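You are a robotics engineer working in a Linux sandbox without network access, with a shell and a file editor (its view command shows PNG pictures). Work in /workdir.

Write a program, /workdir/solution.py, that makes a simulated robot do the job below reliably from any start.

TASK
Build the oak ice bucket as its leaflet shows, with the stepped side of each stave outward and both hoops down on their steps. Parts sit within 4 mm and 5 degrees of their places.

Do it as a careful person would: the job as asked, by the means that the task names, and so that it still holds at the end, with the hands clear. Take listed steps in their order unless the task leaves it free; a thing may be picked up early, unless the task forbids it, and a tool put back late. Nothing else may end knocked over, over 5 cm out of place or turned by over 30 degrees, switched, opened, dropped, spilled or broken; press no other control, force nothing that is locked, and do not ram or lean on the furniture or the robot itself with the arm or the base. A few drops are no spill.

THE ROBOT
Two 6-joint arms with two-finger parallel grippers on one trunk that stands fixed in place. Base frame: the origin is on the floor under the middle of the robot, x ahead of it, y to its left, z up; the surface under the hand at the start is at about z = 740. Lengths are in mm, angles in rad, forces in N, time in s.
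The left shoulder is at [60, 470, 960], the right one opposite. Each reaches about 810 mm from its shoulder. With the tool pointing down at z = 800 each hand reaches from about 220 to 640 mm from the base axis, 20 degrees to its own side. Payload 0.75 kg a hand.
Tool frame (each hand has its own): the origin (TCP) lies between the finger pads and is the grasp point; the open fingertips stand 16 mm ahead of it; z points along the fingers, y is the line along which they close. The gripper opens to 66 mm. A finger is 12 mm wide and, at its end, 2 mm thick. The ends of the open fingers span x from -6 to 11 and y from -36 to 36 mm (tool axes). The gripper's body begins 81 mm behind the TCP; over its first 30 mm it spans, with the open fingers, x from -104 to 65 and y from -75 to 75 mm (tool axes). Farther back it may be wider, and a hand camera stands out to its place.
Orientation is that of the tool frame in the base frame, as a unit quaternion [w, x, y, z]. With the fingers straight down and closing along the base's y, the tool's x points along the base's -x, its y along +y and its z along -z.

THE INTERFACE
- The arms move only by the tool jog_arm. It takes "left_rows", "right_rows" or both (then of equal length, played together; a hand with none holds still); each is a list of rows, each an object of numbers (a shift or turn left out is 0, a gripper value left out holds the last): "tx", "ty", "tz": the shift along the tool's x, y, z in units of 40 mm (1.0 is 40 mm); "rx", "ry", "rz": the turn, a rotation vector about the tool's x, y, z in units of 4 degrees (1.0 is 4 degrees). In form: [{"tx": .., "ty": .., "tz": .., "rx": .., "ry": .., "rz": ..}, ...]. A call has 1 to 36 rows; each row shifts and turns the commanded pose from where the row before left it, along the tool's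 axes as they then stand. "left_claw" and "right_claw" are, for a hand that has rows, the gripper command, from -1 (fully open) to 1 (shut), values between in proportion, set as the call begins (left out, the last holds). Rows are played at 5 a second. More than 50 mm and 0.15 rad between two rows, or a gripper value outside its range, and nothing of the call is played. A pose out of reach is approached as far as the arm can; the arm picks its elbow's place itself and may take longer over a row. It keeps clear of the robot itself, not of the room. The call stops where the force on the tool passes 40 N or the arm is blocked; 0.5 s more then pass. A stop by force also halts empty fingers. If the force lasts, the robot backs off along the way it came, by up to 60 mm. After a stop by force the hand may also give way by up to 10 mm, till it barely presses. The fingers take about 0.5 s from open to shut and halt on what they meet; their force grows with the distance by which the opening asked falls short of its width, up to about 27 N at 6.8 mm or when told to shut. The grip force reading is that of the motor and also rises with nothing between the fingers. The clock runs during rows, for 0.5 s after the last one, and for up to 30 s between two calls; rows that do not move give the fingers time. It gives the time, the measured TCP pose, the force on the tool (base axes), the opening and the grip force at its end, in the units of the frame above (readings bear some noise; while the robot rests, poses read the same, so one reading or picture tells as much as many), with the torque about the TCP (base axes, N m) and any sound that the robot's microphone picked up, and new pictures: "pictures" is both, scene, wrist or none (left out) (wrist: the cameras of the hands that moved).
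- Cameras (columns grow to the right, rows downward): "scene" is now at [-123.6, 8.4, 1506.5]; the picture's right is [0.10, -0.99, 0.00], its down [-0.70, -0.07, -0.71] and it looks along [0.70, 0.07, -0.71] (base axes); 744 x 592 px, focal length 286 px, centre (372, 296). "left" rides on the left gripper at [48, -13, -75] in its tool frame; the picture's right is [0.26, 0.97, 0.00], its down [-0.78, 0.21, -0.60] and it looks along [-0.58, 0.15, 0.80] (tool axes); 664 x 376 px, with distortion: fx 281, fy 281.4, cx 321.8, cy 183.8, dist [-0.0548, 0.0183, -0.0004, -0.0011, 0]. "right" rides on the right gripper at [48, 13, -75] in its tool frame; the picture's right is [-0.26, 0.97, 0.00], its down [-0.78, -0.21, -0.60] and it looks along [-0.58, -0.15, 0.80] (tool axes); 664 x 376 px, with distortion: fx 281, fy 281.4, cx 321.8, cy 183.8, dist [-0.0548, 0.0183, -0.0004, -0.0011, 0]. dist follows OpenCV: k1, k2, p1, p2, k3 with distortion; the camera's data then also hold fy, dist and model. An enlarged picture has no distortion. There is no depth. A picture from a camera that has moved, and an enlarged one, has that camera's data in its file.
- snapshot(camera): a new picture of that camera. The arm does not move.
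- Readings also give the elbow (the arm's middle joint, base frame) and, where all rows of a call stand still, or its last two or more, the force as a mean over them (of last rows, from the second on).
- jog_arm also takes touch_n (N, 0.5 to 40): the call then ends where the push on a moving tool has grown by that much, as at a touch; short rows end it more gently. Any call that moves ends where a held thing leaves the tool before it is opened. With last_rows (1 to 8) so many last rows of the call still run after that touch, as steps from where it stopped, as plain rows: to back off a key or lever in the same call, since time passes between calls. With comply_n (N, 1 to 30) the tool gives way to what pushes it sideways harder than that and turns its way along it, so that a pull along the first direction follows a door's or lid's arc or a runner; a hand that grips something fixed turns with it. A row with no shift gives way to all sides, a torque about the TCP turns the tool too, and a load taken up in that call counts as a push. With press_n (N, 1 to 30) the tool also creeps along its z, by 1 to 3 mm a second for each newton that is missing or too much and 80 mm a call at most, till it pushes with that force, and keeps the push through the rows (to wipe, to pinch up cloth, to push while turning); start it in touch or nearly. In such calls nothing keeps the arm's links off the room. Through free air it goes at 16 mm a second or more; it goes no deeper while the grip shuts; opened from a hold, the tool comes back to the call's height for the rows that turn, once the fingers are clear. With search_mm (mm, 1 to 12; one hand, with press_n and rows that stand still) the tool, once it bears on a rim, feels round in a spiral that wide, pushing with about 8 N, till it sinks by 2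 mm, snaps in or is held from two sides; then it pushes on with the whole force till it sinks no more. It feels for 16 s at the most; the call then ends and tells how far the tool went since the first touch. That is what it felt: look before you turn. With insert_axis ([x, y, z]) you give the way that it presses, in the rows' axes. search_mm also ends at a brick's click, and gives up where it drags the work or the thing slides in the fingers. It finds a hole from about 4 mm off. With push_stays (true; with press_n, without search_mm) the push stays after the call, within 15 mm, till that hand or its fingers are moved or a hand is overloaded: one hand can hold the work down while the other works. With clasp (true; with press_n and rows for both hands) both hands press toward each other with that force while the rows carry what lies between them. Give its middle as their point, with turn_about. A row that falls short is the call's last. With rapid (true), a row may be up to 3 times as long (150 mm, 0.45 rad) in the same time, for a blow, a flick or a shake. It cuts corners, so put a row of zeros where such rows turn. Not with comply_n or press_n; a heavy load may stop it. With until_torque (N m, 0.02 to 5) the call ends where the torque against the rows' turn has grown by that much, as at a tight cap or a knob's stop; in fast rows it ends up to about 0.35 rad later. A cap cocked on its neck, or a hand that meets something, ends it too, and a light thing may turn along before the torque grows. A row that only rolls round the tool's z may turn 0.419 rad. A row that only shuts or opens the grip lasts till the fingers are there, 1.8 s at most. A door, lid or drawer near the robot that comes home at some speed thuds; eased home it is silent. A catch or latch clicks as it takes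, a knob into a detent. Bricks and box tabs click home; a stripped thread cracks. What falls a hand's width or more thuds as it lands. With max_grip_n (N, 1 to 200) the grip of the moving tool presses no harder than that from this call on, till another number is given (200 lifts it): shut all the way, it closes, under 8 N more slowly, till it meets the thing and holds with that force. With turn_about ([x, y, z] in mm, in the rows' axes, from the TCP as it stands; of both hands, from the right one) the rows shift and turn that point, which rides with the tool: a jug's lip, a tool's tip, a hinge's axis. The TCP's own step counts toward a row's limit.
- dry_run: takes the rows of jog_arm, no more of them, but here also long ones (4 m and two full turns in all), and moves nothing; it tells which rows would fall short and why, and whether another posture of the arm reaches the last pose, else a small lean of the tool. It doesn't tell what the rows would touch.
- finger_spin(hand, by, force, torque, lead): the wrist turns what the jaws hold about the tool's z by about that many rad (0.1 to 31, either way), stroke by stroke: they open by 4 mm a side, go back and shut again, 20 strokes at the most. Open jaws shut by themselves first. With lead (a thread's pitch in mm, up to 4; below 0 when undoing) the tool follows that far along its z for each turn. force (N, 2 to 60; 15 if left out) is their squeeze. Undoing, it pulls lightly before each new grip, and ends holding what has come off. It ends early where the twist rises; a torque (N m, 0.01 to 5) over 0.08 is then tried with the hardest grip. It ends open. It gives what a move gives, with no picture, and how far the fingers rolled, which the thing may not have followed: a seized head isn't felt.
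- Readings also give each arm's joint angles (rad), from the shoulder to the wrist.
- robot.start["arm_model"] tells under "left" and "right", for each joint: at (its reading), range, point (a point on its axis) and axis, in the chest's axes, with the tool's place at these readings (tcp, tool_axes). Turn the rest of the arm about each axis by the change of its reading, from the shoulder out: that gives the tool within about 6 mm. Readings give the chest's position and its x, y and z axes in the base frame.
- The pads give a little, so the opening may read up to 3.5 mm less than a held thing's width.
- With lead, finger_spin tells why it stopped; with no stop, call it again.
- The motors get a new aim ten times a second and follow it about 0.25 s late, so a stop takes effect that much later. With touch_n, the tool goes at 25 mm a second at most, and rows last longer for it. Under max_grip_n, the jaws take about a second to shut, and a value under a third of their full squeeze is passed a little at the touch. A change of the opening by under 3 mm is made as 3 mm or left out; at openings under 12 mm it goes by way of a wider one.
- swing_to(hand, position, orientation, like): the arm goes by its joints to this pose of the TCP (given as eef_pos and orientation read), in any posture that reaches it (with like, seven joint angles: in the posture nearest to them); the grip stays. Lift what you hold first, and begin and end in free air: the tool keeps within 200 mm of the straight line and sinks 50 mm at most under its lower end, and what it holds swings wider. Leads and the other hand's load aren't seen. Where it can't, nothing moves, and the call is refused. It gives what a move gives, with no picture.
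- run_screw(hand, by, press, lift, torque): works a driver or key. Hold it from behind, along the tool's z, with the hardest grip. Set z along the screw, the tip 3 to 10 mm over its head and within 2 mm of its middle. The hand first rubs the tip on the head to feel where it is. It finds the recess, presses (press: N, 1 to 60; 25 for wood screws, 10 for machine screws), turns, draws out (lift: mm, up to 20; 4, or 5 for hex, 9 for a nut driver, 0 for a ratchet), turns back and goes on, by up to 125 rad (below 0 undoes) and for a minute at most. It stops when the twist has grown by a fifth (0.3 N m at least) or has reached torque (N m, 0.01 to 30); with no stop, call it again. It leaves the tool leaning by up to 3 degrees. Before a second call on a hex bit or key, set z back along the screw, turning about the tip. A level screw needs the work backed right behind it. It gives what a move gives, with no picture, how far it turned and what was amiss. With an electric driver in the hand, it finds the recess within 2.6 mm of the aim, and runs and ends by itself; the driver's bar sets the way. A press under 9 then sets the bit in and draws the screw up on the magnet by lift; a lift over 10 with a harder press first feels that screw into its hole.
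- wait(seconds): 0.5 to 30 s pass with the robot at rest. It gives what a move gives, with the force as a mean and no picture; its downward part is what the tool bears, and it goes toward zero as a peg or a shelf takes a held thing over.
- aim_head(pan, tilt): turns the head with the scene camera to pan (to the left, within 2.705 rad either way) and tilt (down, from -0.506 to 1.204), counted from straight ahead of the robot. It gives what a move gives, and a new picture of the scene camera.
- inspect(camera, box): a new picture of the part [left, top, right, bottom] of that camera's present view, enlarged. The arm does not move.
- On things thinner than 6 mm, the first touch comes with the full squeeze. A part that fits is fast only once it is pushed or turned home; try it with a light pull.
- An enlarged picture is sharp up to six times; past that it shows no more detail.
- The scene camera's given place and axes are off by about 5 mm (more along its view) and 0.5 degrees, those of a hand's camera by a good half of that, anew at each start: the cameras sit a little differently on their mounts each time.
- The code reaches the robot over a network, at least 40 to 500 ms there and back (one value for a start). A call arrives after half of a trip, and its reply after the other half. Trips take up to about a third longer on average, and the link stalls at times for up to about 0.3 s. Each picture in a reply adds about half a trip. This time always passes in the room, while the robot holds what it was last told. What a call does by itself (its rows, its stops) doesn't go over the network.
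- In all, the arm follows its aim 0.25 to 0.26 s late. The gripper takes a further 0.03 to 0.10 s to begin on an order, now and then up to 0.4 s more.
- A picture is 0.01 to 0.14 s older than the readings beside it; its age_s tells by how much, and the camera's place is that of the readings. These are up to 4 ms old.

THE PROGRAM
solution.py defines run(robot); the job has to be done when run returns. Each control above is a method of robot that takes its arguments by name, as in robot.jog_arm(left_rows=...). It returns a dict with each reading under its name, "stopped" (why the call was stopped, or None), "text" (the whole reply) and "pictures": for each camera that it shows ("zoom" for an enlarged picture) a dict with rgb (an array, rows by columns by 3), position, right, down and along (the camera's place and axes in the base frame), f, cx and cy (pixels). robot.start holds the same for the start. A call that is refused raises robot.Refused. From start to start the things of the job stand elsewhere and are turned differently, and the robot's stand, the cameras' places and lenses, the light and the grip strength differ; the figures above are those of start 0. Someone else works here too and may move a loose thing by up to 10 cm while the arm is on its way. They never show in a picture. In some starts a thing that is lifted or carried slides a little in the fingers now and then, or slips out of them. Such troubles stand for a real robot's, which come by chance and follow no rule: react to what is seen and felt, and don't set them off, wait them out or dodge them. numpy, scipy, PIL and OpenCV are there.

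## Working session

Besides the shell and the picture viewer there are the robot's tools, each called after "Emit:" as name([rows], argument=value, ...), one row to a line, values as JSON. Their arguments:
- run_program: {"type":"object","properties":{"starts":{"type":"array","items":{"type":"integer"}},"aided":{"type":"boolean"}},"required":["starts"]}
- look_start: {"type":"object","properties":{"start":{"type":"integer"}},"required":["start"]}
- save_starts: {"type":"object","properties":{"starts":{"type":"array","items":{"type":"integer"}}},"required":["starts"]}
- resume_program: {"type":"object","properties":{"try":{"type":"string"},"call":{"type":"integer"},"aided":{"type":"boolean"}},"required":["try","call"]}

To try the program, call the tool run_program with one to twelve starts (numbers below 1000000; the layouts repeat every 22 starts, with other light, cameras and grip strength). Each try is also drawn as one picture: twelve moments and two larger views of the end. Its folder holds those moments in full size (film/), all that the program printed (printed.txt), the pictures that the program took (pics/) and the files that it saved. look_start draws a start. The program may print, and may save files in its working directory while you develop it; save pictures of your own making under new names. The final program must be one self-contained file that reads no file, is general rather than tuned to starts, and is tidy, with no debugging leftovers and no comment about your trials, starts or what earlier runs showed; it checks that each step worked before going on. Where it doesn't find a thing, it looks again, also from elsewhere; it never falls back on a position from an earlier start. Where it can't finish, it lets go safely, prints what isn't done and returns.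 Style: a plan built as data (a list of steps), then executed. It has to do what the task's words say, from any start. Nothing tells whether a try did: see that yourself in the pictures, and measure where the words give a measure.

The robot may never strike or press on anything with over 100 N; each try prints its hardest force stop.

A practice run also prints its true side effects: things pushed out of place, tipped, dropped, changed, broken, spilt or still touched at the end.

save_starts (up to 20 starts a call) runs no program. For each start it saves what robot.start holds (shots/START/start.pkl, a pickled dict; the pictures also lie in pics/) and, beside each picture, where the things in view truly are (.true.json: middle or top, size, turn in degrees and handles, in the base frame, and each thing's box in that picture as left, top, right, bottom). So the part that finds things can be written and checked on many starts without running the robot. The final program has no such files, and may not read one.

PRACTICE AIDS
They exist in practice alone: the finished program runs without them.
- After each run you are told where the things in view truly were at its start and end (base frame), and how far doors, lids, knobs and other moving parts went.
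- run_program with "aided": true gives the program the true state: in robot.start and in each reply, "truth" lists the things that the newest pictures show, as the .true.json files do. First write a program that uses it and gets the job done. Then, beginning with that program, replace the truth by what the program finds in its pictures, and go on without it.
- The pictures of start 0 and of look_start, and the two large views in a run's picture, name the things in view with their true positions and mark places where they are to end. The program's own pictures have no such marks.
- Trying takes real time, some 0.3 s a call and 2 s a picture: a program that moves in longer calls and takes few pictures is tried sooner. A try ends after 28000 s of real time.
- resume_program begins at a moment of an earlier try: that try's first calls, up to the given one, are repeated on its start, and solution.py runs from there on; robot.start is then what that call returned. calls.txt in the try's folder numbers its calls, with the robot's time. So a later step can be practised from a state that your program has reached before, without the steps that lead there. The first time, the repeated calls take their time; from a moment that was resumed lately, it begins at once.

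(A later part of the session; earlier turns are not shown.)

Emit:
run_program(starts=[22,23,24,25,26,27,28,29,30,31,32,33], aided=true)

```text
start 22: the program ran to its end; ended at 1920 s after 1148 calls; force stops 0; side effects: none; picture: runs/023_start22/film.png
truly, at the start (base frame, mm): bucket bottom middle [526.0, 29.0, 753.0], turned -96.0 degrees; oak stave middle [479.0, 325.0, 771.0], turned 98.0 degrees; oak stave middle [553.0, 405.0, 760.0], turned -53.0 degrees; oak stave middle [482.0, 243.0, 812.0], turned -90.0 degrees; oak stave middle [482.0, 192.0, 812.0], turned -90.0 degrees; oak stave middle [611.0, 456.0, 746.0], turned 112.0 degrees; oak stave middle [609.0, 392.0, 762.0], turned -36.0 degrees; oak stave middle [356.0, 330.0, 747.0], turned 152.0 degrees; oak stave middle [379.0, 274.0, 751.0], turned -160.0 degrees; oak stave middle [633.0, 348.0, 812.0], turned -90.0 degrees; oak stave middle [454.0, 288.0, 762.0], turned -86.0 degrees; oak stave middle [632.0, 244.0, 812.0], turned -90.0 degrees; oak stave middle [650.0, 97.0, 747.0], turned -149.0 degrees; black hoop middle [608.0, -189.0, 757.0], turned -91.0 degrees; brass hoop middle [452.0, -347.0, 757.0], turned -91.0 degrees; steel liner middle [614.0, -354.0, 802.0], turned -91.0 degrees
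truly, at the end (base frame, mm): bucket bottom middle [434.0, 40.0, 753.0], turned -92.0 degrees; oak stave middle [400.0, -15.0, 814.0], turned -32.0 degrees; oak stave middle [370.0, 42.0, 814.0], turned -93.0 degrees; oak stave middle [491.0, 70.0, 814.0], turned 118.0 degrees; oak stave middle [499.0, 37.0, 814.0], turned 88.0 degrees; oak stave middle [380.0, 74.0, 814.0], turned -122.0 degrees; oak stave middle [404.0, 97.0, 814.0], turned -152.0 degrees; oak stave middle [432.0, -25.0, 814.0], turned -1.0 degrees; oak stave middle [489.0, 6.0, 814.0], turned 59.0 degrees; oak stave middle [539.0, 53.0, 748.0], turned -147.0 degrees; oak stave middle [437.0, 104.0, 814.0], turned 178.0 degrees; oak stave middle [468.0, 94.0, 814.0], turned 148.0 degrees; oak stave middle [465.0, -17.0, 814.0], turned 29.0 degrees; black hoop middle [608.0, -189.0, 757.0], turned -91.0 degrees; brass hoop middle [452.0, -347.0, 757.0], turned -91.0 degrees; steel liner middle [614.0, -354.0, 802.0], turned -91.0 degrees
FAILED stave 12
filled 11 mounted 0 t 1920 calls 1148 cpu 398 rss 248

start 23: the program ran to its end; ended at 1984 s after 1283 calls; force stops 0; side effects: none; picture: runs/023_start23/film.png
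truly, at the start (base frame, mm): bucket bottom middle [555.0, 77.0, 753.0], turned -80.0 degrees; oak stave middle [452.0, 347.0, 768.0], turned -143.0 degrees; oak stave middle [544.0, 420.0, 753.0], turned -178.0 degrees; oak stave middle [391.0, 274.0, 760.0], turned 96.0 degrees; oak stave middle [505.0, 421.0, 768.0], turned 120.0 degrees; oak stave middle [376.0, 417.0, 752.0], turned 147.0 degrees; oak stave middle [304.0, 482.0, 747.0], turned 93.0 degrees; oak stave middle [489.0, 287.0, 770.0], turned 176.0 degrees; oak stave middle [577.0, 242.0, 768.0], turned -102.0 degrees; oak stave middle [695.0, 407.0, 756.0], turned -97.0 degrees; oak stave middle [582.0, 347.0, 812.0], turned -89.0 degrees; oak stave middle [595.0, 307.0, 769.0], turned 78.0 degrees; oak stave middle [528.0, 321.0, 770.0], turned 25.0 degrees; black hoop middle [599.0, -120.0, 757.0], turned -173.0 degrees; brass hoop middle [365.0, -289.0, 757.0], turned 81.0 degrees; steel liner middle [596.0, -304.0, 802.0], turned -90.0 degrees
truly, at the end (base frame, mm): bucket bottom middle [373.0, 74.0, 753.0], turned -77.0 degrees; oak stave middle [353.0, 11.0, 814.0], turned -17.0 degrees; oak stave middle [330.0, 122.0, 814.0], turned -137.0 degrees; oak stave middle [436.0, 90.0, 815.0], turned 103.0 degrees; oak stave middle [325.0, 29.0, 814.0], turned -46.0 degrees; oak stave middle [358.0, 138.0, 814.0], turned -167.0 degrees; oak stave middle [313.0, 60.0, 814.0], turned -77.0 degrees; oak stave middle [386.0, 10.0, 814.0], turned 12.0 degrees; oak stave middle [413.0, 29.0, 814.0], turned 43.0 degrees; oak stave middle [315.0, 93.0, 814.0], turned -107.0 degrees; oak stave middle [432.0, 57.0, 815.0], turned 73.0 degrees; oak stave middle [420.0, 119.0, 814.0], turned 134.0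 degrees; oak stave middle [391.0, 136.0, 814.0], turned 163.0 degrees; black hoop middle [373.0, 74.0, 794.0], turned -159.0 degrees; brass hoop middle [381.0, 93.0, 857.0], turned -140.0 degrees; steel liner middle [596.0, -304.0, 802.0], turned -90.0 degrees
FAILED brass hoop
filled 12 mounted 1 t 1984 calls 1283 cpu 328 rss 271

start 24: the program ran to its end; ended at 3179 s after 1803 calls; force stops 5, the hardest at 48 N; side effects: none; picture: runs/023_start24/film.png
truly, at the start (base frame, mm): bucket bottom middle [439.0, 112.0, 753.0], turned 51.0 degrees; oak stave middle [555.0, 502.0, 756.0], turned -81.0 degrees; oak stave middle [307.0, 225.0, 756.0], turned 139.0 degrees; oak stave middle [635.0, 252.0, 767.0], turned 87.0 degrees; oak stave middle [460.0, 431.0, 775.0], turned -110.0 degrees; oak stave middle [451.0, 376.0, 771.0], turned -62.0 degrees; oak stave middle [332.0, 341.0, 748.0], turned 178.0 degrees; oak stave middle [469.0, 304.0, 773.0], turned 95.0 degrees; oak stave middle [555.0, 303.0, 771.0], turned -101.0 degrees; oak stave middle [345.0, 400.0, 765.0], turned 88.0 degrees; oak stave middle [533.0, 396.0, 812.0], turned -90.0 degrees; oak stave middle [533.0, 345.0, 812.0], turned -89.0 degrees; oak stave middle [333.0, 484.0, 746.0], turned 165.0 degrees; black hoop middle [537.0, -90.0, 757.0], turned -90.0 degrees; brass hoop middle [327.0, -257.0, 757.0], turned -172.0 degrees; steel liner middle [545.0, -255.0, 802.0], turned -90.0 degrees
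truly, at the end (base frame, mm): bucket bottom middle [386.0, 119.0, 753.0], turned 54.0 degrees; oak stave middle [450.0, 112.0, 814.0], turned 83.0 degrees; oak stave middle [360.0, 178.0, 814.0], turned -157.0 degrees; oak stave middle [334.0, 157.0, 814.0], turned -127.0 degrees; oak stave middle [437.0, 81.0, 814.0], turned 53.0 degrees; oak stave middle [412.0, 61.0, 814.0], turned 24.0 degrees; oak stave middle [348.0, 67.0, 814.0], turned -35.0 degrees; oak stave middle [322.0, 126.0, 814.0], turned -97.0 degrees; oak stave middle [327.0, 93.0, 814.0], turned -64.0 degrees; oak stave middle [445.0, 145.0, 814.0], turned 114.0 degrees; oak stave middle [394.0, 184.0, 814.0], turned 173.0 degrees; oak stave middle [425.0, 171.0, 814.0], turned 144.0 degrees; oak stave middle [379.0, 56.0, 814.0], turned -5.0 degrees; black hoop middle [386.0, 119.0, 793.0], turned -97.0 degrees; brass hoop middle [385.0, 121.0, 853.0], turned -72.0 degrees; steel liner middle [384.0, 120.0, 820.0], turned 2.0 degrees
FAILED lid
filled 12 mounted 3 t 3179 calls 1803 cpu 414 rss 272

start 25: the program ran to its end; ended at 1905 s after 1187 calls; force stops 0; side effects: none; picture: runs/023_start25/film.png
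truly, at the start (base frame, mm): bucket bottom middle [520.0, -19.0, 753.0], turned -8.0 degrees; oak stave middle [335.0, 327.0, 750.0], turned 142.0 degrees; oak stave middle [460.0, 373.0, 747.0], turned -59.0 degrees; oak stave middle [464.0, 181.0, 779.0], turned -88.0 degrees; oak stave middle [276.0, 199.0, 746.0], turned -108.0 degrees; oak stave middle [458.0, 298.0, 812.0], turned -91.0 degrees; oak stave middle [526.0, 114.0, 769.0], turned 170.0 degrees; oak stave middle [402.0, 45.0, 746.0], turned 24.0 degrees; oak stave middle [420.0, 311.0, 760.0], turned 7.0 degrees; oak stave middle [501.0, 309.0, 752.0], turned -3.0 degrees; oak stave middle [532.0, 195.0, 779.0], turned -112.0 degrees; oak stave middle [343.0, 218.0, 757.0], turned 30.0 degrees; oak stave middle [448.0, 155.0, 771.0], turned 89.0 degrees; black hoop middle [548.0, -243.0, 757.0], turned -92.0 degrees; brass hoop middle [390.0, -398.0, 757.0], turned -92.0 degrees; steel liner middle [552.0, -408.0, 802.0], turned -92.0 degrees
truly, at the end (base frame, mm): bucket bottom middle [375.0, -23.0, 753.0], turned -10.0 degrees; oak stave middle [324.0, 19.0, 814.0], turned -129.0 degrees; oak stave middle [315.0, -44.0, 814.0], turned -71.0 degrees; oak stave middle [351.0, 38.0, 814.0], turned -161.0 degrees; oak stave middle [394.0, -82.0, 815.0], turned 20.0 degrees; oak stave middle [414.0, 23.0, 814.0], turned 140.0 degrees; oak stave middle [384.0, 37.0, 815.0], turned 170.0 degrees; oak stave middle [437.0, -1.0, 814.0], turned 110.0 degrees; oak stave middle [312.0, -11.0, 814.0], turned -99.0 degrees; oak stave middle [333.0, -72.0, 814.0], turned -42.0 degrees; oak stave middle [440.0, -34.0, 814.0], turned 79.0 degrees; oak stave middle [362.0, -87.0, 815.0], turned -9.0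 degrees; oak stave middle [421.0, -62.0, 815.0], turned 50.0 degrees; black hoop middle [362.0, -25.0, 851.0], turned -74.0 degrees; brass hoop middle [390.0, -398.0, 757.0], turned -92.0 degrees; steel liner middle [552.0, -408.0, 802.0], turned -92.0 degrees
FAILED black hoop
filled 12 mounted 0 t 1905 calls 1187 cpu 342 rss 268

start 26: the program ran to its end; ended at 2336 s after 1489 calls; force stops 6, the hardest at 52 N; side effects: none; picture: runs/023_start26/film.png
truly, at the start (base frame, mm): bucket bottom middle [484.0, -72.0, 753.0], turned -77.0 degrees; oak stave middle [382.0, 248.0, 812.0], turned -90.0 degrees; oak stave middle [385.0, 196.0, 812.0], turned -90.0 degrees; oak stave middle [461.0, 253.0, 771.0], turned -90.0 degrees; oak stave middle [458.0, 32.0, 752.0], turned -69.0 degrees; oak stave middle [537.0, 332.0, 747.0], turned -71.0 degrees; oak stave middle [581.0, 10.0, 747.0], turned -132.0 degrees; oak stave middle [457.0, 144.0, 812.0], turned -90.0 degrees; oak stave middle [571.0, 202.0, 765.0], turned -84.0 degrees; oak stave middle [533.0, 248.0, 812.0], turned -90.0 degrees; oak stave middle [343.0, 356.0, 746.0], turned -156.0 degrees; oak stave middle [364.0, 176.0, 797.0], turned 92.0 degrees; oak stave middle [562.0, 53.0, 757.0], turned -51.0 degrees; black hoop middle [523.0, -275.0, 757.0], turned -86.0 degrees; brass hoop middle [364.0, -448.0, 757.0], turned 13.0 degrees; steel liner middle [541.0, -440.0, 802.0], turned -86.0 degrees
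truly, at the end (base frame, mm): bucket bottom middle [380.0, -83.0, 753.0], turned -81.0 degrees; oak stave middle [430.0, -42.0, 814.0], turned 129.0 degrees; oak stave middle [421.0, -133.0, 814.0], turned 41.0 degrees; oak stave middle [358.0, -144.0, 814.0], turned -21.0 degrees; oak stave middle [444.0, -73.0, 814.0], turned 99.0 degrees; oak stave middle [317.0, -93.0, 814.0], turned -81.0 degrees; oak stave middle [320.0, -60.0, 814.0], turned -111.0 degrees; oak stave middle [403.0, -23.0, 814.0], turned 159.0 degrees; oak stave middle [391.0, -147.0, 814.0], turned 10.0 degrees; oak stave middle [370.0, -20.0, 814.0], turned -171.0 degrees; oak stave middle [330.0, -124.0, 814.0], turned -51.0 degrees; oak stave middle [441.0, -106.0, 814.0], turned 70.0 degrees; oak stave middle [339.0, -34.0, 814.0], turned -140.0 degrees; black hoop middle [380.0, -84.0, 793.0], turned 74.0 degrees; brass hoop middle [380.0, -83.0, 853.0], turned -178.0 degrees; bucket lid middle [380.0, -83.0, 887.0], turned -28.0 degrees
filled 12 mounted 4 t 2336 calls 1489 cpu 336 rss 250

start 27: the program ran to its end; ended at 1793 s after 1212 calls; force stops 0; side effects: none; picture: runs/023_start27/film.png
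truly, at the start (base frame, mm): bucket bottom middle [564.0, 45.0, 753.0], turned -111.0 degrees; oak stave middle [433.0, 348.0, 812.0], turned -92.0 degrees; oak stave middle [514.0, 328.0, 772.0], turned -78.0 degrees; oak stave middle [426.0, 187.0, 771.0], turned 89.0 degrees; oak stave middle [599.0, 385.0, 757.0], turned 84.0 degrees; oak stave middle [416.0, 432.0, 746.0], turned -134.0 degrees; oak stave middle [465.0, 278.0, 774.0], turned 3.0 degrees; oak stave middle [665.0, 296.0, 746.0], turned 34.0 degrees; oak stave middle [322.0, 214.0, 746.0], turned -80.0 degrees; oak stave middle [412.0, 329.0, 765.0], turned -179.0 degrees; oak stave middle [647.0, 428.0, 747.0], turned -77.0 degrees; oak stave middle [358.0, 344.0, 756.0], turned 23.0 degrees; oak stave middle [526.0, 261.0, 768.0], turned -142.0 degrees; black hoop middle [581.0, -155.0, 757.0], turned -90.0 degrees; brass hoop middle [426.0, -314.0, 757.0], turned -90.0 degrees; steel liner middle [588.0, -320.0, 802.0], turned -90.0 degrees
truly, at the end (base frame, mm): bucket bottom middle [374.0, 42.0, 753.0], turned -109.0 degrees; oak stave middle [437.0, 55.0, 814.0], turned 102.0 degrees; oak stave middle [362.0, 106.0, 814.0], turned -170.0 degrees; oak stave middle [435.0, 22.0, 814.0], turned 72.0 degrees; oak stave middle [332.0, 91.0, 814.0], turned -138.0 degrees; oak stave middle [325.0, 0.0, 814.0], turned -49.0 degrees; oak stave middle [395.0, 103.0, 814.0], turned 161.0 degrees; oak stave middle [311.0, 29.0, 814.0], turned -79.0 degrees; oak stave middle [386.0, -21.0, 814.0], turned 11.0 degrees; oak stave middle [313.0, 63.0, 814.0], turned -109.0 degrees; oak stave middle [423.0, 85.0, 814.0], turned 131.0 degrees; oak stave middle [353.0, -19.0, 814.0], turned -19.0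 degrees; oak stave middle [417.0, -7.0, 814.0], turned 41.0 degrees; black hoop middle [375.0, 42.0, 793.0], turned -105.0 degrees; brass hoop middle [374.0, 42.0, 853.0], turned 41.0 degrees; steel liner middle [375.0, 41.0, 820.0], turned 38.0 degrees
filled 12 mounted 4 t 1793 calls 1212 cpu 277 rss 248

start 28: the program ran to its end; ended at 2452 s after 1375 calls; force stops 1, the hardest at 43 N; side effects: none; picture: runs/023_start28/film.png
truly, at the start (base frame, mm): bucket bottom middle [552.0, 23.0, 753.0], turned 114.0 degrees; oak stave middle [401.0, 285.0, 761.0], turned 51.0 degrees; oak stave middle [467.0, 449.0, 746.0], turned 178.0 degrees; oak stave middle [500.0, 294.0, 768.0], turned 137.0 degrees; oak stave middle [334.0, 428.0, 746.0], turned -126.0 degrees; oak stave middle [310.0, 245.0, 746.0], turned -70.0 degrees; oak stave middle [500.0, 400.0, 758.0], turned 149.0 degrees; oak stave middle [508.0, 244.0, 812.0], turned -90.0 degrees; oak stave middle [561.0, 360.0, 804.0], turned 76.0 degrees; oak stave middle [585.0, 348.0, 812.0], turned -90.0 degrees; oak stave middle [623.0, 243.0, 761.0], turned 121.0 degrees; oak stave middle [355.0, 210.0, 753.0], turned -140.0 degrees; oak stave middle [652.0, 101.0, 746.0], turned 18.0 degrees; black hoop middle [587.0, -190.0, 757.0], turned -90.0 degrees; brass hoop middle [433.0, -350.0, 757.0], turned -90.0 degrees; steel liner middle [595.0, -355.0, 802.0], turned -90.0 degrees
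truly, at the end (base frame, mm): bucket bottom middle [391.0, 26.0, 753.0], turned 117.0 degrees; oak stave middle [458.0, 21.0, 814.0], turned 87.0 degrees; oak stave middle [388.0, -35.0, 814.0], turned -3.0 degrees; oak stave middle [421.0, -28.0, 815.0], turned 27.0 degrees; oak stave middle [333.0, -4.0, 814.0], turned -63.0 degrees; oak stave middle [326.0, 29.0, 814.0], turned -92.0 degrees; oak stave middle [355.0, -28.0, 814.0], turned -32.0 degrees; oak stave middle [362.0, 83.0, 814.0], turned -153.0 degrees; oak stave middle [452.0, 54.0, 815.0], turned 117.0 degrees; oak stave middle [426.0, 75.0, 815.0], turned 147.0 degrees; oak stave middle [337.0, 61.0, 814.0], turned -123.0 degrees; oak stave middle [448.0, -10.0, 815.0], turned 57.0 degrees; oak stave middle [395.0, 90.0, 814.0], turned 177.0 degrees; black hoop middle [437.0, 22.0, 840.0], turned -64.0 degrees; brass hoop middle [433.0, -350.0, 757.0], turned -90.0 degrees; steel liner middle [595.0, -355.0, 802.0], turned -90.0 degrees
FAILED black hoop
filled 12 mounted 0 t 2452 calls 1375 cpu 362 rss 272

start 29: the program ran to its end; ended at 2032 s after 1149 calls; force stops 0; side effects: none; picture: runs/023_start29/film.png
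truly, at the start (base frame, mm): bucket bottom middle [520.0, 15.0, 753.0], turned -87.0 degrees; oak stave middle [402.0, 374.0, 762.0], turned 80.0 degrees; oak stave middle [433.0, 296.0, 812.0], turned -90.0 degrees; oak stave middle [443.0, 134.0, 747.0], turned -100.0 degrees; oak stave middle [322.0, 290.0, 746.0], turned -91.0 degrees; oak stave middle [507.0, 349.0, 812.0], turned -90.0 degrees; oak stave middle [556.0, 150.0, 751.0], turned 10.0 degrees; oak stave middle [520.0, 295.0, 771.0], turned -126.0 degrees; oak stave middle [611.0, 267.0, 768.0], turned -63.0 degrees; oak stave middle [542.0, 444.0, 747.0], turned 26.0 degrees; oak stave middle [583.0, 296.0, 812.0], turned -90.0 degrees; oak stave middle [458.0, 351.0, 764.0], turned 174.0 degrees; oak stave middle [674.0, 153.0, 751.0], turned -103.0 degrees; black hoop middle [589.0, -189.0, 757.0], turned -93.0 degrees; brass hoop middle [426.0, -341.0, 757.0], turned -93.0 degrees; steel liner middle [578.0, -370.0, 802.0], turned -4.0 degrees
truly, at the end (base frame, mm): bucket bottom middle [393.0, 18.0, 753.0], turned -84.0 degrees; oak stave middle [431.0, -34.0, 814.0], turned 37.0 degrees; oak stave middle [457.0, 25.0, 814.0], turned 97.0 degrees; oak stave middle [452.0, -8.0, 814.0], turned 66.0 degrees; oak stave middle [341.0, -20.0, 814.0], turned -53.0 degrees; oak stave middle [445.0, 56.0, 814.0], turned 127.0 degrees; oak stave middle [400.0, -46.0, 814.0], turned 7.0 degrees; oak stave middle [329.0, 11.0, 814.0], turned -83.0 degrees; oak stave middle [367.0, -41.0, 814.0], turned -23.0 degrees; oak stave middle [334.0, 44.0, 814.0], turned -114.0 degrees; oak stave middle [418.0, 77.0, 814.0], turned 156.0 degrees; oak stave middle [354.0, 70.0, 814.0], turned -144.0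 degrees; oak stave middle [385.0, 82.0, 814.0], turned -174.0 degrees; black hoop middle [392.0, 19.0, 793.0], turned -154.0 degrees; brass hoop middle [393.0, 18.0, 853.0], turned 2.0 degrees; bucket lid middle [391.0, 18.0, 887.0], turned 89.0 degrees
filled 12 mounted 4 t 2032 calls 1146 cpu 263 rss 250

start 30: the program ran to its end; ended at 1827 s after 1215 calls; force stops 0; side effects: none; picture: runs/023_start30/film.png
truly, at the start (base frame, mm): bucket bottom middle [414.0, -19.0, 753.0], turned -94.0 degrees; oak stave middle [426.0, 274.0, 766.0], turned 158.0 degrees; oak stave middle [281.0, 260.0, 746.0], turned -57.0 degrees; oak stave middle [383.0, 194.0, 812.0], turned -90.0 degrees; oak stave middle [422.0, 82.0, 747.0], turned 90.0 degrees; oak stave middle [522.0, 400.0, 747.0], turned 1.0 degrees; oak stave middle [274.0, 184.0, 746.0], turned -76.0 degrees; oak stave middle [462.0, 186.0, 771.0], turned -102.0 degrees; oak stave middle [570.0, 322.0, 765.0], turned -54.0 degrees; oak stave middle [570.0, 231.0, 774.0], turned -136.0 degrees; oak stave middle [464.0, 143.0, 768.0], turned 85.0 degrees; oak stave middle [533.0, 194.0, 812.0], turned -90.0 degrees; oak stave middle [548.0, 58.0, 747.0], turned 105.0 degrees; black hoop middle [551.0, -209.0, 757.0], turned -2.0 degrees; brass hoop middle [386.0, -395.0, 757.0], turned -90.0 degrees; steel liner middle [548.0, -400.0, 802.0], turned -90.0 degrees
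truly, at the end (base frame, mm): bucket bottom middle [415.0, -19.0, 753.0], turned -94.0 degrees; oak stave middle [353.0, -14.0, 814.0], turned -94.0 degrees; oak stave middle [410.0, -81.0, 814.0], turned -4.0 degrees; oak stave middle [451.0, 34.0, 814.0], turned 146.0 degrees; oak stave middle [388.0, 39.0, 814.0], turned -155.0 degrees; oak stave middle [357.0, -47.0, 814.0], turned -66.0 degrees; oak stave middle [378.0, -73.0, 814.0], turned -33.0 degrees; oak stave middle [442.0, -76.0, 814.0], turned 24.0 degrees; oak stave middle [362.0, 18.0, 814.0], turned -125.0 degrees; oak stave middle [475.0, -24.0, 814.0], turned 86.0 degrees; oak stave middle [469.0, -56.0, 814.0], turned 56.0 degrees; oak stave middle [420.0, 45.0, 814.0], turned 176.0 degrees; oak stave middle [473.0, 10.0, 814.0], turned 117.0 degrees; black hoop middle [415.0, -20.0, 793.0], turned 23.0 degrees; brass hoop middle [415.0, -46.0, 856.0], turned -1.0 degrees; steel liner middle [548.0, -400.0, 802.0], turned -90.0 degrees
FAILED brass hoop
filled 12 mounted 1 t 1827 calls 1215 cpu 332 rss 268

start 31: the program ran to its end; ended at 1929 s after 1111 calls; force stops 0; side effects: none; picture: runs/023_start31/film.png
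truly, at the start (base frame, mm): bucket bottom middle [408.0, 8.0, 753.0], turned 99.0 degrees; oak stave middle [573.0, 364.0, 765.0], turned -74.0 degrees; oak stave middle [454.0, 263.0, 781.0], turned -104.0 degrees; oak stave middle [467.0, 187.0, 771.0], turned -90.0 degrees; oak stave middle [378.0, 271.0, 769.0], turned 56.0 degrees; oak stave middle [621.0, 287.0, 751.0], turned -99.0 degrees; oak stave middle [421.0, 365.0, 753.0], turned -178.0 degrees; oak stave middle [481.0, 457.0, 747.0], turned -20.0 degrees; oak stave middle [339.0, 157.0, 749.0], turned 13.0 degrees; oak stave middle [517.0, 232.0, 808.0], turned 83.0 degrees; oak stave middle [295.0, 272.0, 751.0], turned 78.0 degrees; oak stave middle [535.0, 244.0, 812.0], turned -90.0 degrees; oak stave middle [580.0, 164.0, 750.0], turned -28.0 degrees; black hoop middle [520.0, -184.0, 757.0], turned -88.0 degrees; brass hoop middle [371.0, -349.0, 757.0], turned -88.0 degrees; steel liner middle [533.0, -348.0, 802.0], turned -88.0 degrees
truly, at the end (base frame, mm): bucket bottom middle [408.0, 8.0, 753.0], turned 99.0 degrees; oak stave middle [384.0, -52.0, 814.0], turned -20.0 degrees; oak stave middle [472.0, 18.0, 814.0], turned 100.0 degrees; oak stave middle [449.0, -42.0, 814.0], turned 39.0 degrees; oak stave middle [418.0, -55.0, 814.0], turned 9.0 degrees; oak stave middle [345.0, -1.0, 814.0], turned -81.0 degrees; oak stave middle [368.0, 58.0, 814.0], turned -141.0 degrees; oak stave middle [398.0, 72.0, 814.0], turned -171.0 degrees; oak stave middle [469.0, -15.0, 814.0], turned 70.0 degrees; oak stave middle [458.0, 49.0, 814.0], turned 130.0 degrees; oak stave middle [358.0, -32.0, 814.0], turned -52.0 degrees; oak stave middle [431.0, 68.0, 814.0], turned 159.0 degrees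; oak stave middle [348.0, 31.0, 814.0], turned -112.0 degrees; black hoop middle [408.0, 7.0, 793.0], turned -40.0 degrees; brass hoop middle [409.0, 8.0, 853.0], turned 10.0 degrees; bucket lid middle [407.0, 7.0, 888.0], turned 113.0 degrees
filled 12 mounted 4 t 1929 calls 1111 cpu 244 rss 248

start 32: the program ran to its end; ended at 1740 s after 1125 calls; force stops 0; side effects: none; picture: runs/023_start32/film.png
truly, at the start (base frame, mm): bucket bottom middle [551.0, 31.0, 753.0], turned -80.0 degrees; oak stave middle [465.0, 427.0, 752.0], turned -31.0 degrees; oak stave middle [479.0, 295.0, 812.0], turned -88.0 degrees; oak stave middle [580.0, 208.0, 780.0], turned -84.0 degrees; oak stave middle [484.0, 191.0, 812.0], turned -87.0 degrees; oak stave middle [557.0, 246.0, 768.0], turned 101.0 degrees; oak stave middle [552.0, 487.0, 747.0], turned 25.0 degrees; oak stave middle [556.0, 291.0, 771.0], turned 91.0 degrees; oak stave middle [650.0, 201.0, 768.0], turned 86.0 degrees; oak stave middle [691.0, 114.0, 746.0], turned 37.0 degrees; oak stave middle [433.0, 208.0, 748.0], turned 178.0 degrees; oak stave middle [647.0, 426.0, 747.0], turned -110.0 degrees; oak stave middle [519.0, 181.0, 766.0], turned -162.0 degrees; black hoop middle [629.0, -183.0, 757.0], turned -91.0 degrees; brass hoop middle [471.0, -339.0, 757.0], turned -91.0 degrees; steel liner middle [633.0, -349.0, 802.0], turned -91.0 degrees
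truly, at the end (base frame, mm): bucket bottom middle [436.0, 36.0, 753.0], turned -77.0 degrees; oak stave middle [422.0, 99.0, 814.0], turned -166.0 degrees; oak stave middle [484.0, 80.0, 814.0], turned 132.0 degrees; oak stave middle [451.0, -27.0, 814.0], turned 13.0 degrees; oak stave middle [500.0, 50.0, 814.0], turned 103.0 degrees; oak stave middle [455.0, 98.0, 814.0], turned 163.0 degrees; oak stave middle [393.0, 83.0, 814.0], turned -137.0 degrees; oak stave middle [389.0, -8.0, 814.0], turned -48.0 degrees; oak stave middle [417.0, -26.0, 814.0], turned -17.0 degrees; oak stave middle [374.0, 22.0, 814.0], turned -77.0 degrees; oak stave middle [481.0, -11.0, 814.0], turned 43.0 degrees; oak stave middle [375.0, 55.0, 814.0], turned -107.0 degrees; oak stave middle [498.0, 17.0, 814.0], turned 73.0 degrees; black hoop middle [437.0, 36.0, 793.0], turned -35.0 degrees; brass hoop middle [452.0, -147.0, 757.0], turned -97.0 degrees; steel liner middle [633.0, -349.0, 802.0], turned -91.0 degrees
FAILED brass hoop
filled 12 mounted 1 t 1740 calls 1125 cpu 261 rss 249

start 33: the program ran to its end; ended at 1684 s after 1011 calls; force stops 0; side effects: none; picture: runs/023_start33/film.png
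truly, at the start (base frame, mm): bucket bottom middle [414.0, 78.0, 753.0], turned 90.0 degrees; oak stave middle [283.0, 288.0, 747.0], turned 21.0 degrees; oak stave middle [473.0, 265.0, 771.0], turned -110.0 degrees; oak stave middle [329.0, 364.0, 746.0], turned -176.0 degrees; oak stave middle [383.0, 221.0, 768.0], turned -146.0 degrees; oak stave middle [472.0, 434.0, 802.0], turned 8.0 degrees; oak stave middle [460.0, 346.0, 812.0], turned -89.0 degrees; oak stave middle [368.0, 459.0, 754.0], turned 82.0 degrees; oak stave middle [627.0, 178.0, 746.0], turned 57.0 degrees; oak stave middle [534.0, 400.0, 812.0], turned -89.0 degrees; oak stave middle [535.0, 348.0, 812.0], turned -89.0 degrees; oak stave middle [369.0, 525.0, 747.0], turned 11.0 degrees; oak stave middle [499.0, 246.0, 754.0], turned -2.0 degrees; black hoop middle [502.0, -120.0, 757.0], turned -90.0 degrees; brass hoop middle [347.0, -279.0, 757.0], turned -90.0 degrees; steel liner middle [509.0, -285.0, 802.0], turned -90.0 degrees
truly, at the end (base frame, mm): bucket bottom middle [414.0, 79.0, 753.0], turned 90.0 degrees; oak stave middle [382.0, 135.0, 814.0], turned -151.0 degrees; oak stave middle [414.0, 143.0, 814.0], turned 180.0 degrees; oak stave middle [358.0, 111.0, 814.0], turned -120.0 degrees; oak stave middle [445.0, 26.0, 815.0], turned 30.0 degrees; oak stave middle [413.0, 17.0, 815.0], turned 0.0 degrees; oak stave middle [479.0, 79.0, 814.0], turned 90.0 degrees; oak stave middle [349.0, 79.0, 814.0], turned -90.0 degrees; oak stave middle [470.0, 47.0, 814.0], turned 59.0 degrees; oak stave middle [470.0, 110.0, 814.0], turned 120.0 degrees; oak stave middle [446.0, 134.0, 814.0], turned 150.0 degrees; oak stave middle [357.0, 47.0, 814.0], turned -60.0 degrees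; oak stave middle [380.0, 22.0, 814.0], turned -30.0 degrees; black hoop middle [456.0, -23.0, 811.0], turned -104.0 degrees; brass hoop middle [347.0, -279.0, 757.0], turned -90.0 degrees; steel liner middle [509.0, -285.0, 802.0], turned -90.0 degrees
FAILED black hoop
filled 12 mounted 0 t 1684 calls 1011 cpu 291 rss 268
```

```bash
cd /workdir; ls; ls runs | tail -15; wc -l src/*.py; cat solution.py
```

```text
dev
pics
runs
shots
solution.py
src
src_019
start0
022_start2
022_start6
022_start8
023_start22
023_start23
023_start24
023_start25
023_start26
023_start27
023_start28
023_start29
023_start30
023_start31
023_start32
023_start33
   235 src/p10_geometry.py
   347 src/p20_vision.py
   222 src/p30_parts.py
   180 src/p35_staves.py
   313 src/p40_robot.py
    72 src/p45_calibration.py
   285 src/p50_grips.py
   237 src/p55_bench.py
   418 src/p60_staves.py
   113 src/p65_bottom.py
   195 src/p70_rounds.py
    85 src/p90_plan.py
  2702 total
import sys; sys.path.insert(0,'/workdir/dev')
import harness,faults
B,G,S,L='black hoop','brass hoop','steel liner','lid'
TABLE={22:[('slot',3),('over',B,(8,0,20)),('down',S),('over',L,(12,8,15))],
 23:[('slot',8),('way',B,.3,0),('over',G,(0,7,15))],
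 24:[('slot',11),('down',B),('way',G,.35,40),('way',L,.5,70)],
 25:[('inside',5,1),('over',B,(-5,-5,10)),('way',S,.2,0)],
 26:[('inside',9,1),('down',G),('over',S,(6,0,15))],
 27:[('inside',12,.8)],
 28:[('lay',2),('lay',7),('over',B,(25,0,25)),('down',L)],
 29:[('lay',4),('way',B,.6,80),('over',G,(-4,0,5)),('over',S,(0,3,15))],
 30:[('lay',10),('over',G,(0,-25,20)),('way',S,.4,75)],
 31:[('over',B,(0,4,4)),('over',G,(3,3,4)),('over',L,(-5,0,8))],
 32:[('slot',12),('way',G,.5,20)],
 33:[('way',B,.45,50),('over',L,(0,30,20))]}
def run(robot): harness.main(robot,patch=faults.patch_for(TABLE))
```

```bash
cd /workdir; cat src/p70_rounds.py src/p90_plan.py
```

```text
from p65_bottom import *
# --------------------------------------------- the hoops, the liner, the lid

TILTS = (0, 0.2, -0.2, 0.4, -0.4, 0.6, -0.6, 0.75, -0.75)


def release_height(part, G):
    """How low over the bottom a part can be brought before the fingers meet the staves."""
    return max(part.place, STAVE_TOP + 1.5 - hand(1, round(part.width) + 8).height(G))


def best_turn(arm, bench, part, G):
    """The least effort to bring a part, held by the grip G, onto the bucket; and the bucket's frame turned to suit."""
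    heights = STAVE_TOP + 30, release_height(part, G) - 4
    return min(((effort(arm, [bench.bottom @ turn @ shift(z=z) @ G for z in heights]), bench.bottom @ turn)
                for turn in YAWS), key=lambda entry: entry[0])


def round_grip(rig, bench, part):
    """The best grip on a round part that also serves for putting it in its place."""
    P, options = bench.rounds[part.name], []
    cloud = near(bench.cloud(part), P[:3, 3], 330)
    opening = round(part.width) + 26
    for arm, tilt, flip in itertools.product(rig.arms.values(), TILTS, (0, np.pi)):
        G = fingertips_at((0, *part.grip), tilt, flip, part.depth - 3 * abs(tilt))
        placing = best_turn(arm, bench, part, G)[0] + 3 * tilt ** 2
        for T in P @ np.array(YAWS) @ G if placing < np.inf else []:
            cost = placing + effort(arm, [T, T @ shift(z=-STAND_OFF), shift(z=60) @ T])
            cost += sum(2.0 for F in bench.failed_grips if alike(T, F, 25, 0.5))
            if cost < np.inf and hand(arm.side, opening).height(T) > TABLE_Z + 3:
                options.append(Grip(cost, arm, T, opening, part.width))
    own = np.float32(apply(P, part.points))
    for grip in sorted(options, key=lambda grip: grip.cost):
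        body = hand(grip.arm.side, opening)
        if min(body.gap(grip.back(back), cloud) for back in (0, 30, 60)) > 5 and body.gap(grip.pose, own) > 2:
            return grip
    raise Trouble(f"there is no room to grip the {part.name}")


def find_round(rig, bench, part):
    """Looks for a round part from the head: where it was, then all over the table; at last also lying aslant."""
    last = bench.rounds.pop(part.name, bench.homes.get(part, shift(480, -280, TRAY_Z)))
    waiting, views = [other for other in ROUNDS if other not in bench.mounted], []

    def note(found):
        bench.rounds.update({name: T for name, T in found.items()
                             if T is not None and norm((T - bench.bottom)[:2, 3]) > 100})
        return part.name in bench.rounds

    for spot, radius in ((last[:3, 3], 190), ((480, -250), 330), (bench.bottom[:3, 3], 260), ((480, 100), 380)):
        views += bench.besides_bucket([rig.look("scene", drum(spot, radius, TABLE_Z, TABLE_Z + 60))])
        if note(find_rounds(views[-1], waiting)):
            return
    for other in waiting:
        if other.name in bench.rounds:
            views = [view.besides(other.shape, bench.rounds[other.name]) for view in views]
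    if not any(note({part.name: find_leaning(view, part)}) for view in views):
        raise Trouble(f"the {part.name} is not to be seen")


def take_round(rig, bench, part):
    """Goes to a round part, makes sure of it from close by, grips it and lifts it."""
    P = bench.rounds[part.name]
    bench.homes.setdefault(part, P)
    bench.vacated.append(apply(P, part.points))
    grip = round_grip(rig, bench, part)
    arm = grip.arm
    rig.travel(arm, arm.solve(grip.back(STAND_OFF), arm.easiest(grip.pose)), bench.cloud(), opening=grip.opening)
    view = rig.look(arm.name, apply(P, part.points * [1.15, 1.15, 1]))
    seen, _ = fit([view], part.shape, P, [4, 4, 3, 0.03, 0.03, 0], 30, freedom=(8, 8, 4, 0.05, 0.05, 1e-4))
    if support([view], part.shape, seen) < 0.4:
        raise Trouble(f"the {part.name} is not where it was seen")
    T = seen @ inv(P) @ grip.pose
    if not reach(rig, arm, T):
        bench.failed_grips.append(T)
        raise Trouble(f"the fingers did not get to the {part.name}")
    rig.grip(arm, 0)
    arm.load, arm.held = part.shape, inv(arm.pose) @ seen
    del bench.rounds[part.name]
    rig.back_off(arm, 60 * UP)
    try:
        measure_load(rig, arm)
    finally:
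        if arm.load and (arm.pose @ arm.held)[2, 3] < seen[2, 3] + 15:
            bench.failed_grips.append(T)
            let_go(rig, arm, grip.opening, 30 * UP)
    if not arm.load:
        raise Trouble(f"the {part.name} did not come up with the hand")


def watch_bucket(rig, bench, arm):
    """Takes a hand to where it sees the bucket from its side, well clear of the other arm."""
    middle, other = bench.bottom[:3, 3] + 80 * UP, rig.other(arm).points()
    cloud = np.float32(np.r_[bench.cloud(), other, other - 60 * UP, other + 40 * UP])
    rig.travel(arm, vantage(arm, middle, (-0.1, arm.side, 0.9), 330, cloud), bench.cloud(), TABLE_Z + 40)


def put_round(rig, bench, arm, part):
    """Brings a part over the bucket, lowers it as far as the fingers allow and lets go."""
    other = rig.other(arm)
    cost, base = best_turn(arm, bench, part, inv(arm.held))
    if cost == np.inf:
        put_down(rig, bench, arm)
        raise Trouble(f"the {part.name} hangs so that its place is out of reach")
    aim = base @ shift(z=STAVE_TOP + 6)
    rest(rig, bench, other)
    rig.travel(arm, arm.easiest(shift(z=24) @ aim @ inv(arm.held)), bench.cloud(), TABLE_Z + 30)
    with contextlib.suppress(NoWay):
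        watch_bucket(rig, bench, other)
    depth = max(3, STAVE_TOP - release_height(part, inv(arm.held)))
    sunk = insert(rig, bench, arm, Entry(part.name, aim, np.zeros(3), 6, depth, (0.7, 0.7), ("scene", other.name)))
    if part is not LID and sunk > depth + 1:  # fingers that open among the staves can catch one
        arm.goal = arm.joints
        rig.approach(arm, shift(z=sunk - depth) @ arm.pose, UP, (0, 0))
    let_go(rig, arm, part.width + 10, 60 * UP)


def views_of_bucket(rig, bench):
    """Views of the bucket from the head and from both its sides."""
    for arm in sorted(rig.arms.values(), key=lambda arm: norm((arm.pose - bench.bottom)[:2, 3])):
        with contextlib.suppress(NoWay):
            watch_bucket(rig, bench, arm)
    return aligned_views(rig, bench, rig.right, drum(bench.bottom[:3, 3], 78, 800, 925), ("scene", "left"))[0]


def count_staves(rig, bench):
    """Looks that every stave still stands; till a hoop is on, a missing one can be stood again."""
    if len(bench.filled) == SLOTS:
        views = views_of_bucket(rig, bench)
        clear_hands(rig, bench)

        def points(bucket):
            return score([view.behind(bucket.placed(bench.bottom)) for view in views], bucket, bench.bottom[None], 1)[0]

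        whole = points(bench.bucket())
        bench.filled -= {slot for slot in range(SLOTS) if points(bench.bucket(but=slot)) > whole + 20}
    while len(bench.filled) < SLOTS:
        if bench.mounted:
            raise Trouble("a stave has come out")
        add_stave(rig, bench, SLOTS)


def part_on_bucket(rig, bench, part):
    """The pose of a round part on the bucket, or None if it is not there."""
    views = bench.besides_bucket(views_of_bucket(rig, bench))
    leans = (-0.12, -0.06, 0, 0.06, 0.12) if part is not LINER else (0,)
    poses = [bench.bottom @ frame(rot([a, b, 0]), (0, 0, z)) for a in leans for b in leans
             for z in np.arange(part.place, STAVE_TOP + 8, 3)]
    P = search(views, part.shape, np.array(poses), (3, 3, 6, 0.08, 0.08, 1e-4))
    return P if support(views, part.shape, P) > 0.35 else None


def press_down(rig, bench, part, P):
    """Runs a fingertip down onto a ring where it stands highest, presses, and draws it outward there."""
    inner, height = part.circles[0]
    high = heading(bench.bottom[:2, 3] - P[:2, 3] - inner * P[:2, 2])
    opening, options = 30, []
    for arm, turn, tilt, flip in itertools.product(rig.arms.values(), (0, 0.25, -0.25, 0.5, -0.5), TILTS, (0, np.pi)):
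        R = rot_z(high + turn - np.pi / 2)
        spot = apply(P, P[:3, :3].T @ R[:, 1] * (inner + 0.5) + height * UP)
        T = frame(R, spot) @ fingertips_at((0, -opening / 2, 0), tilt, flip, -6 * abs(np.sin(tilt)))
        over = max(25, bench.bottom[2, 3] + STAVE_TOP + 25 - spot[2])
        cost = effort(arm, [shift(z=-10) @ T, shift(z=over) @ T]) + 3 * tilt ** 2 + 4 * abs(turn)
        options.append((cost, arm, T, R[:, 1], over))
    cost, arm, T, out, over = min(options, key=lambda option: option[0])
    if cost == np.inf:
        raise Trouble(f"the {part.name} is out of reach")
    rig.travel(arm, arm.solve(shift(z=over) @ T, arm.easiest(T)), bench.cloud(), opening=opening)
    _, tool = aligned_views(rig, bench, arm, drum(bench.bottom[:3, 3], 75, 800, 880), ())
    T = shift(*(arm.pose - tool)[:3, 3]) @ T
    rig.approach(arm, shift(*2 * out + 5 * UP) @ T, UP, (over - 15, 4, 0))
    for outward, down in ((-0.5, -3), (-0.5, 10), (8, 10)):
        rig.straight(arm, shift(*outward * out - down * UP) @ T, 2, settle=1)
    rig.back_off(arm, (over + 15) * UP)


def mount(rig, bench, part):
    """Fetches a round part, puts it on the bucket and sees it down to its place."""
    for _ in range(14):
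        P = None if carrier(rig) or part.name in bench.rounds else part_on_bucket(rig, bench, part)
        if P is None:
            if not carrier(rig):
                clear_hands(rig, bench)
                find_round(rig, bench, part)
                take_round(rig, bench, part)
            put_round(rig, bench, carrier(rig), part)
        elif P[2, 3] - bench.bottom[2, 3] - part.place + 60 * norm(P[:2, 2]) < 2.5:
            bench.mounted.append(part)
            return
        elif part is LID:
            bench.rounds[part.name] = P
            take_round(rig, bench, part)
        else:
            press_down(rig, bench, part, P)
    raise Trouble(f"the {part.name} does not go down to its place")
from p70_rounds import *
# ----------------------------------------------------------------- the plan

@dataclass
class Step:
    name: str
    action: object
    arguments: tuple = ()
    tries: int = 5


def plan():
    return [Step("learning where the hands are", learn_arms, tries=3),
            Step("finding the parts", find_parts, tries=3),
            Step("bringing the bottom within reach", draw_bottom),
            *(Step(f"stave {number}", add_stave, (number,), tries=20) for number in range(1, SLOTS + 1)),
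            Step("counting the staves", count_staves, tries=20),
            Step("black hoop", mount, (BLACK_HOOP,), tries=10),
            Step("brass hoop", mount, (BRASS_HOOP,), tries=10),
            Step("counting the staves under the hoops", count_staves, tries=3),
            Step("steel liner", mount, (LINER,), tries=10),
            Step("lid", mount, (LID,), tries=10),
            Step("taking the hands clear", clear_hands)]


def back_out(rig, bench):
    """Takes both hands out into free air with what they hold."""
    for arm in rig.arms.values():
        rig.resync(arm)
    if bench.rack is None:
        return
    for arm in sorted(rig.arms.values(), key=lambda arm: arm.load is not None):
        body = Body(arm.hulls())
        if body.gap(arm.pose, np.r_[bench.cloud(), rig.other(arm).points()]) < 15 or arm.pose[2, 3] < TABLE_Z + 50:
            rise = np.clip(CLEAR_Z + 10 - body.height(arm.pose), 50, 130)
            rig.back_off(arm, rise * UP if arm.load else -50 * arm.pose[:3, 2])
    clear_hands(rig, bench)


def recover(rig, bench, setbacks):
    """Gets ready for another try; what has been held through several setbacks is put down, to be taken anew."""
    back_out(rig, bench)
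    if bench.rack is not None:
        find_bucket(rig, bench)
    arm = carrier(rig)
    if arm and setbacks % 3 == 0:
        put_down(rig, bench, arm)
    elif arm:
        if arm.load is STAVE:
            show_stave(rig, bench, arm)
        measure_load(rig, arm)


def perform(rig, bench, step):
    """Tries a step till it has worked; tells whether it did."""
    setbacks = 0
    for attempt in range(step.tries):
        try:
            if attempt:
                setbacks = setbacks + 1 if carrier(rig) else 0
                recover(rig, bench, setbacks)
            step.action(rig, bench, *step.arguments)
            return True
        except (Trouble, rig.robot.Refused) as trouble:
            print(f"{step.name}: {trouble}")
    return False


def give_up(rig, bench):
    """Puts down what is held and takes the hands clear."""
    for action in (lambda: back_out(rig, bench),
                   lambda: carrier(rig) and put_down(rig, bench, carrier(rig)),
                   lambda: back_out(rig, bench)):
        with contextlib.suppress(Trouble, rig.robot.Refused):
            action()


def run(robot):
    rig, bench, steps = Rig(robot), Bench(), plan()
    for number, step in enumerate(steps):
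        if not perform(rig, bench, step):
            give_up(rig, bench)
            print("Not done:", ", ".join(step.name for step in steps[number:]))
            return
    print("The ice bucket is built.")
```

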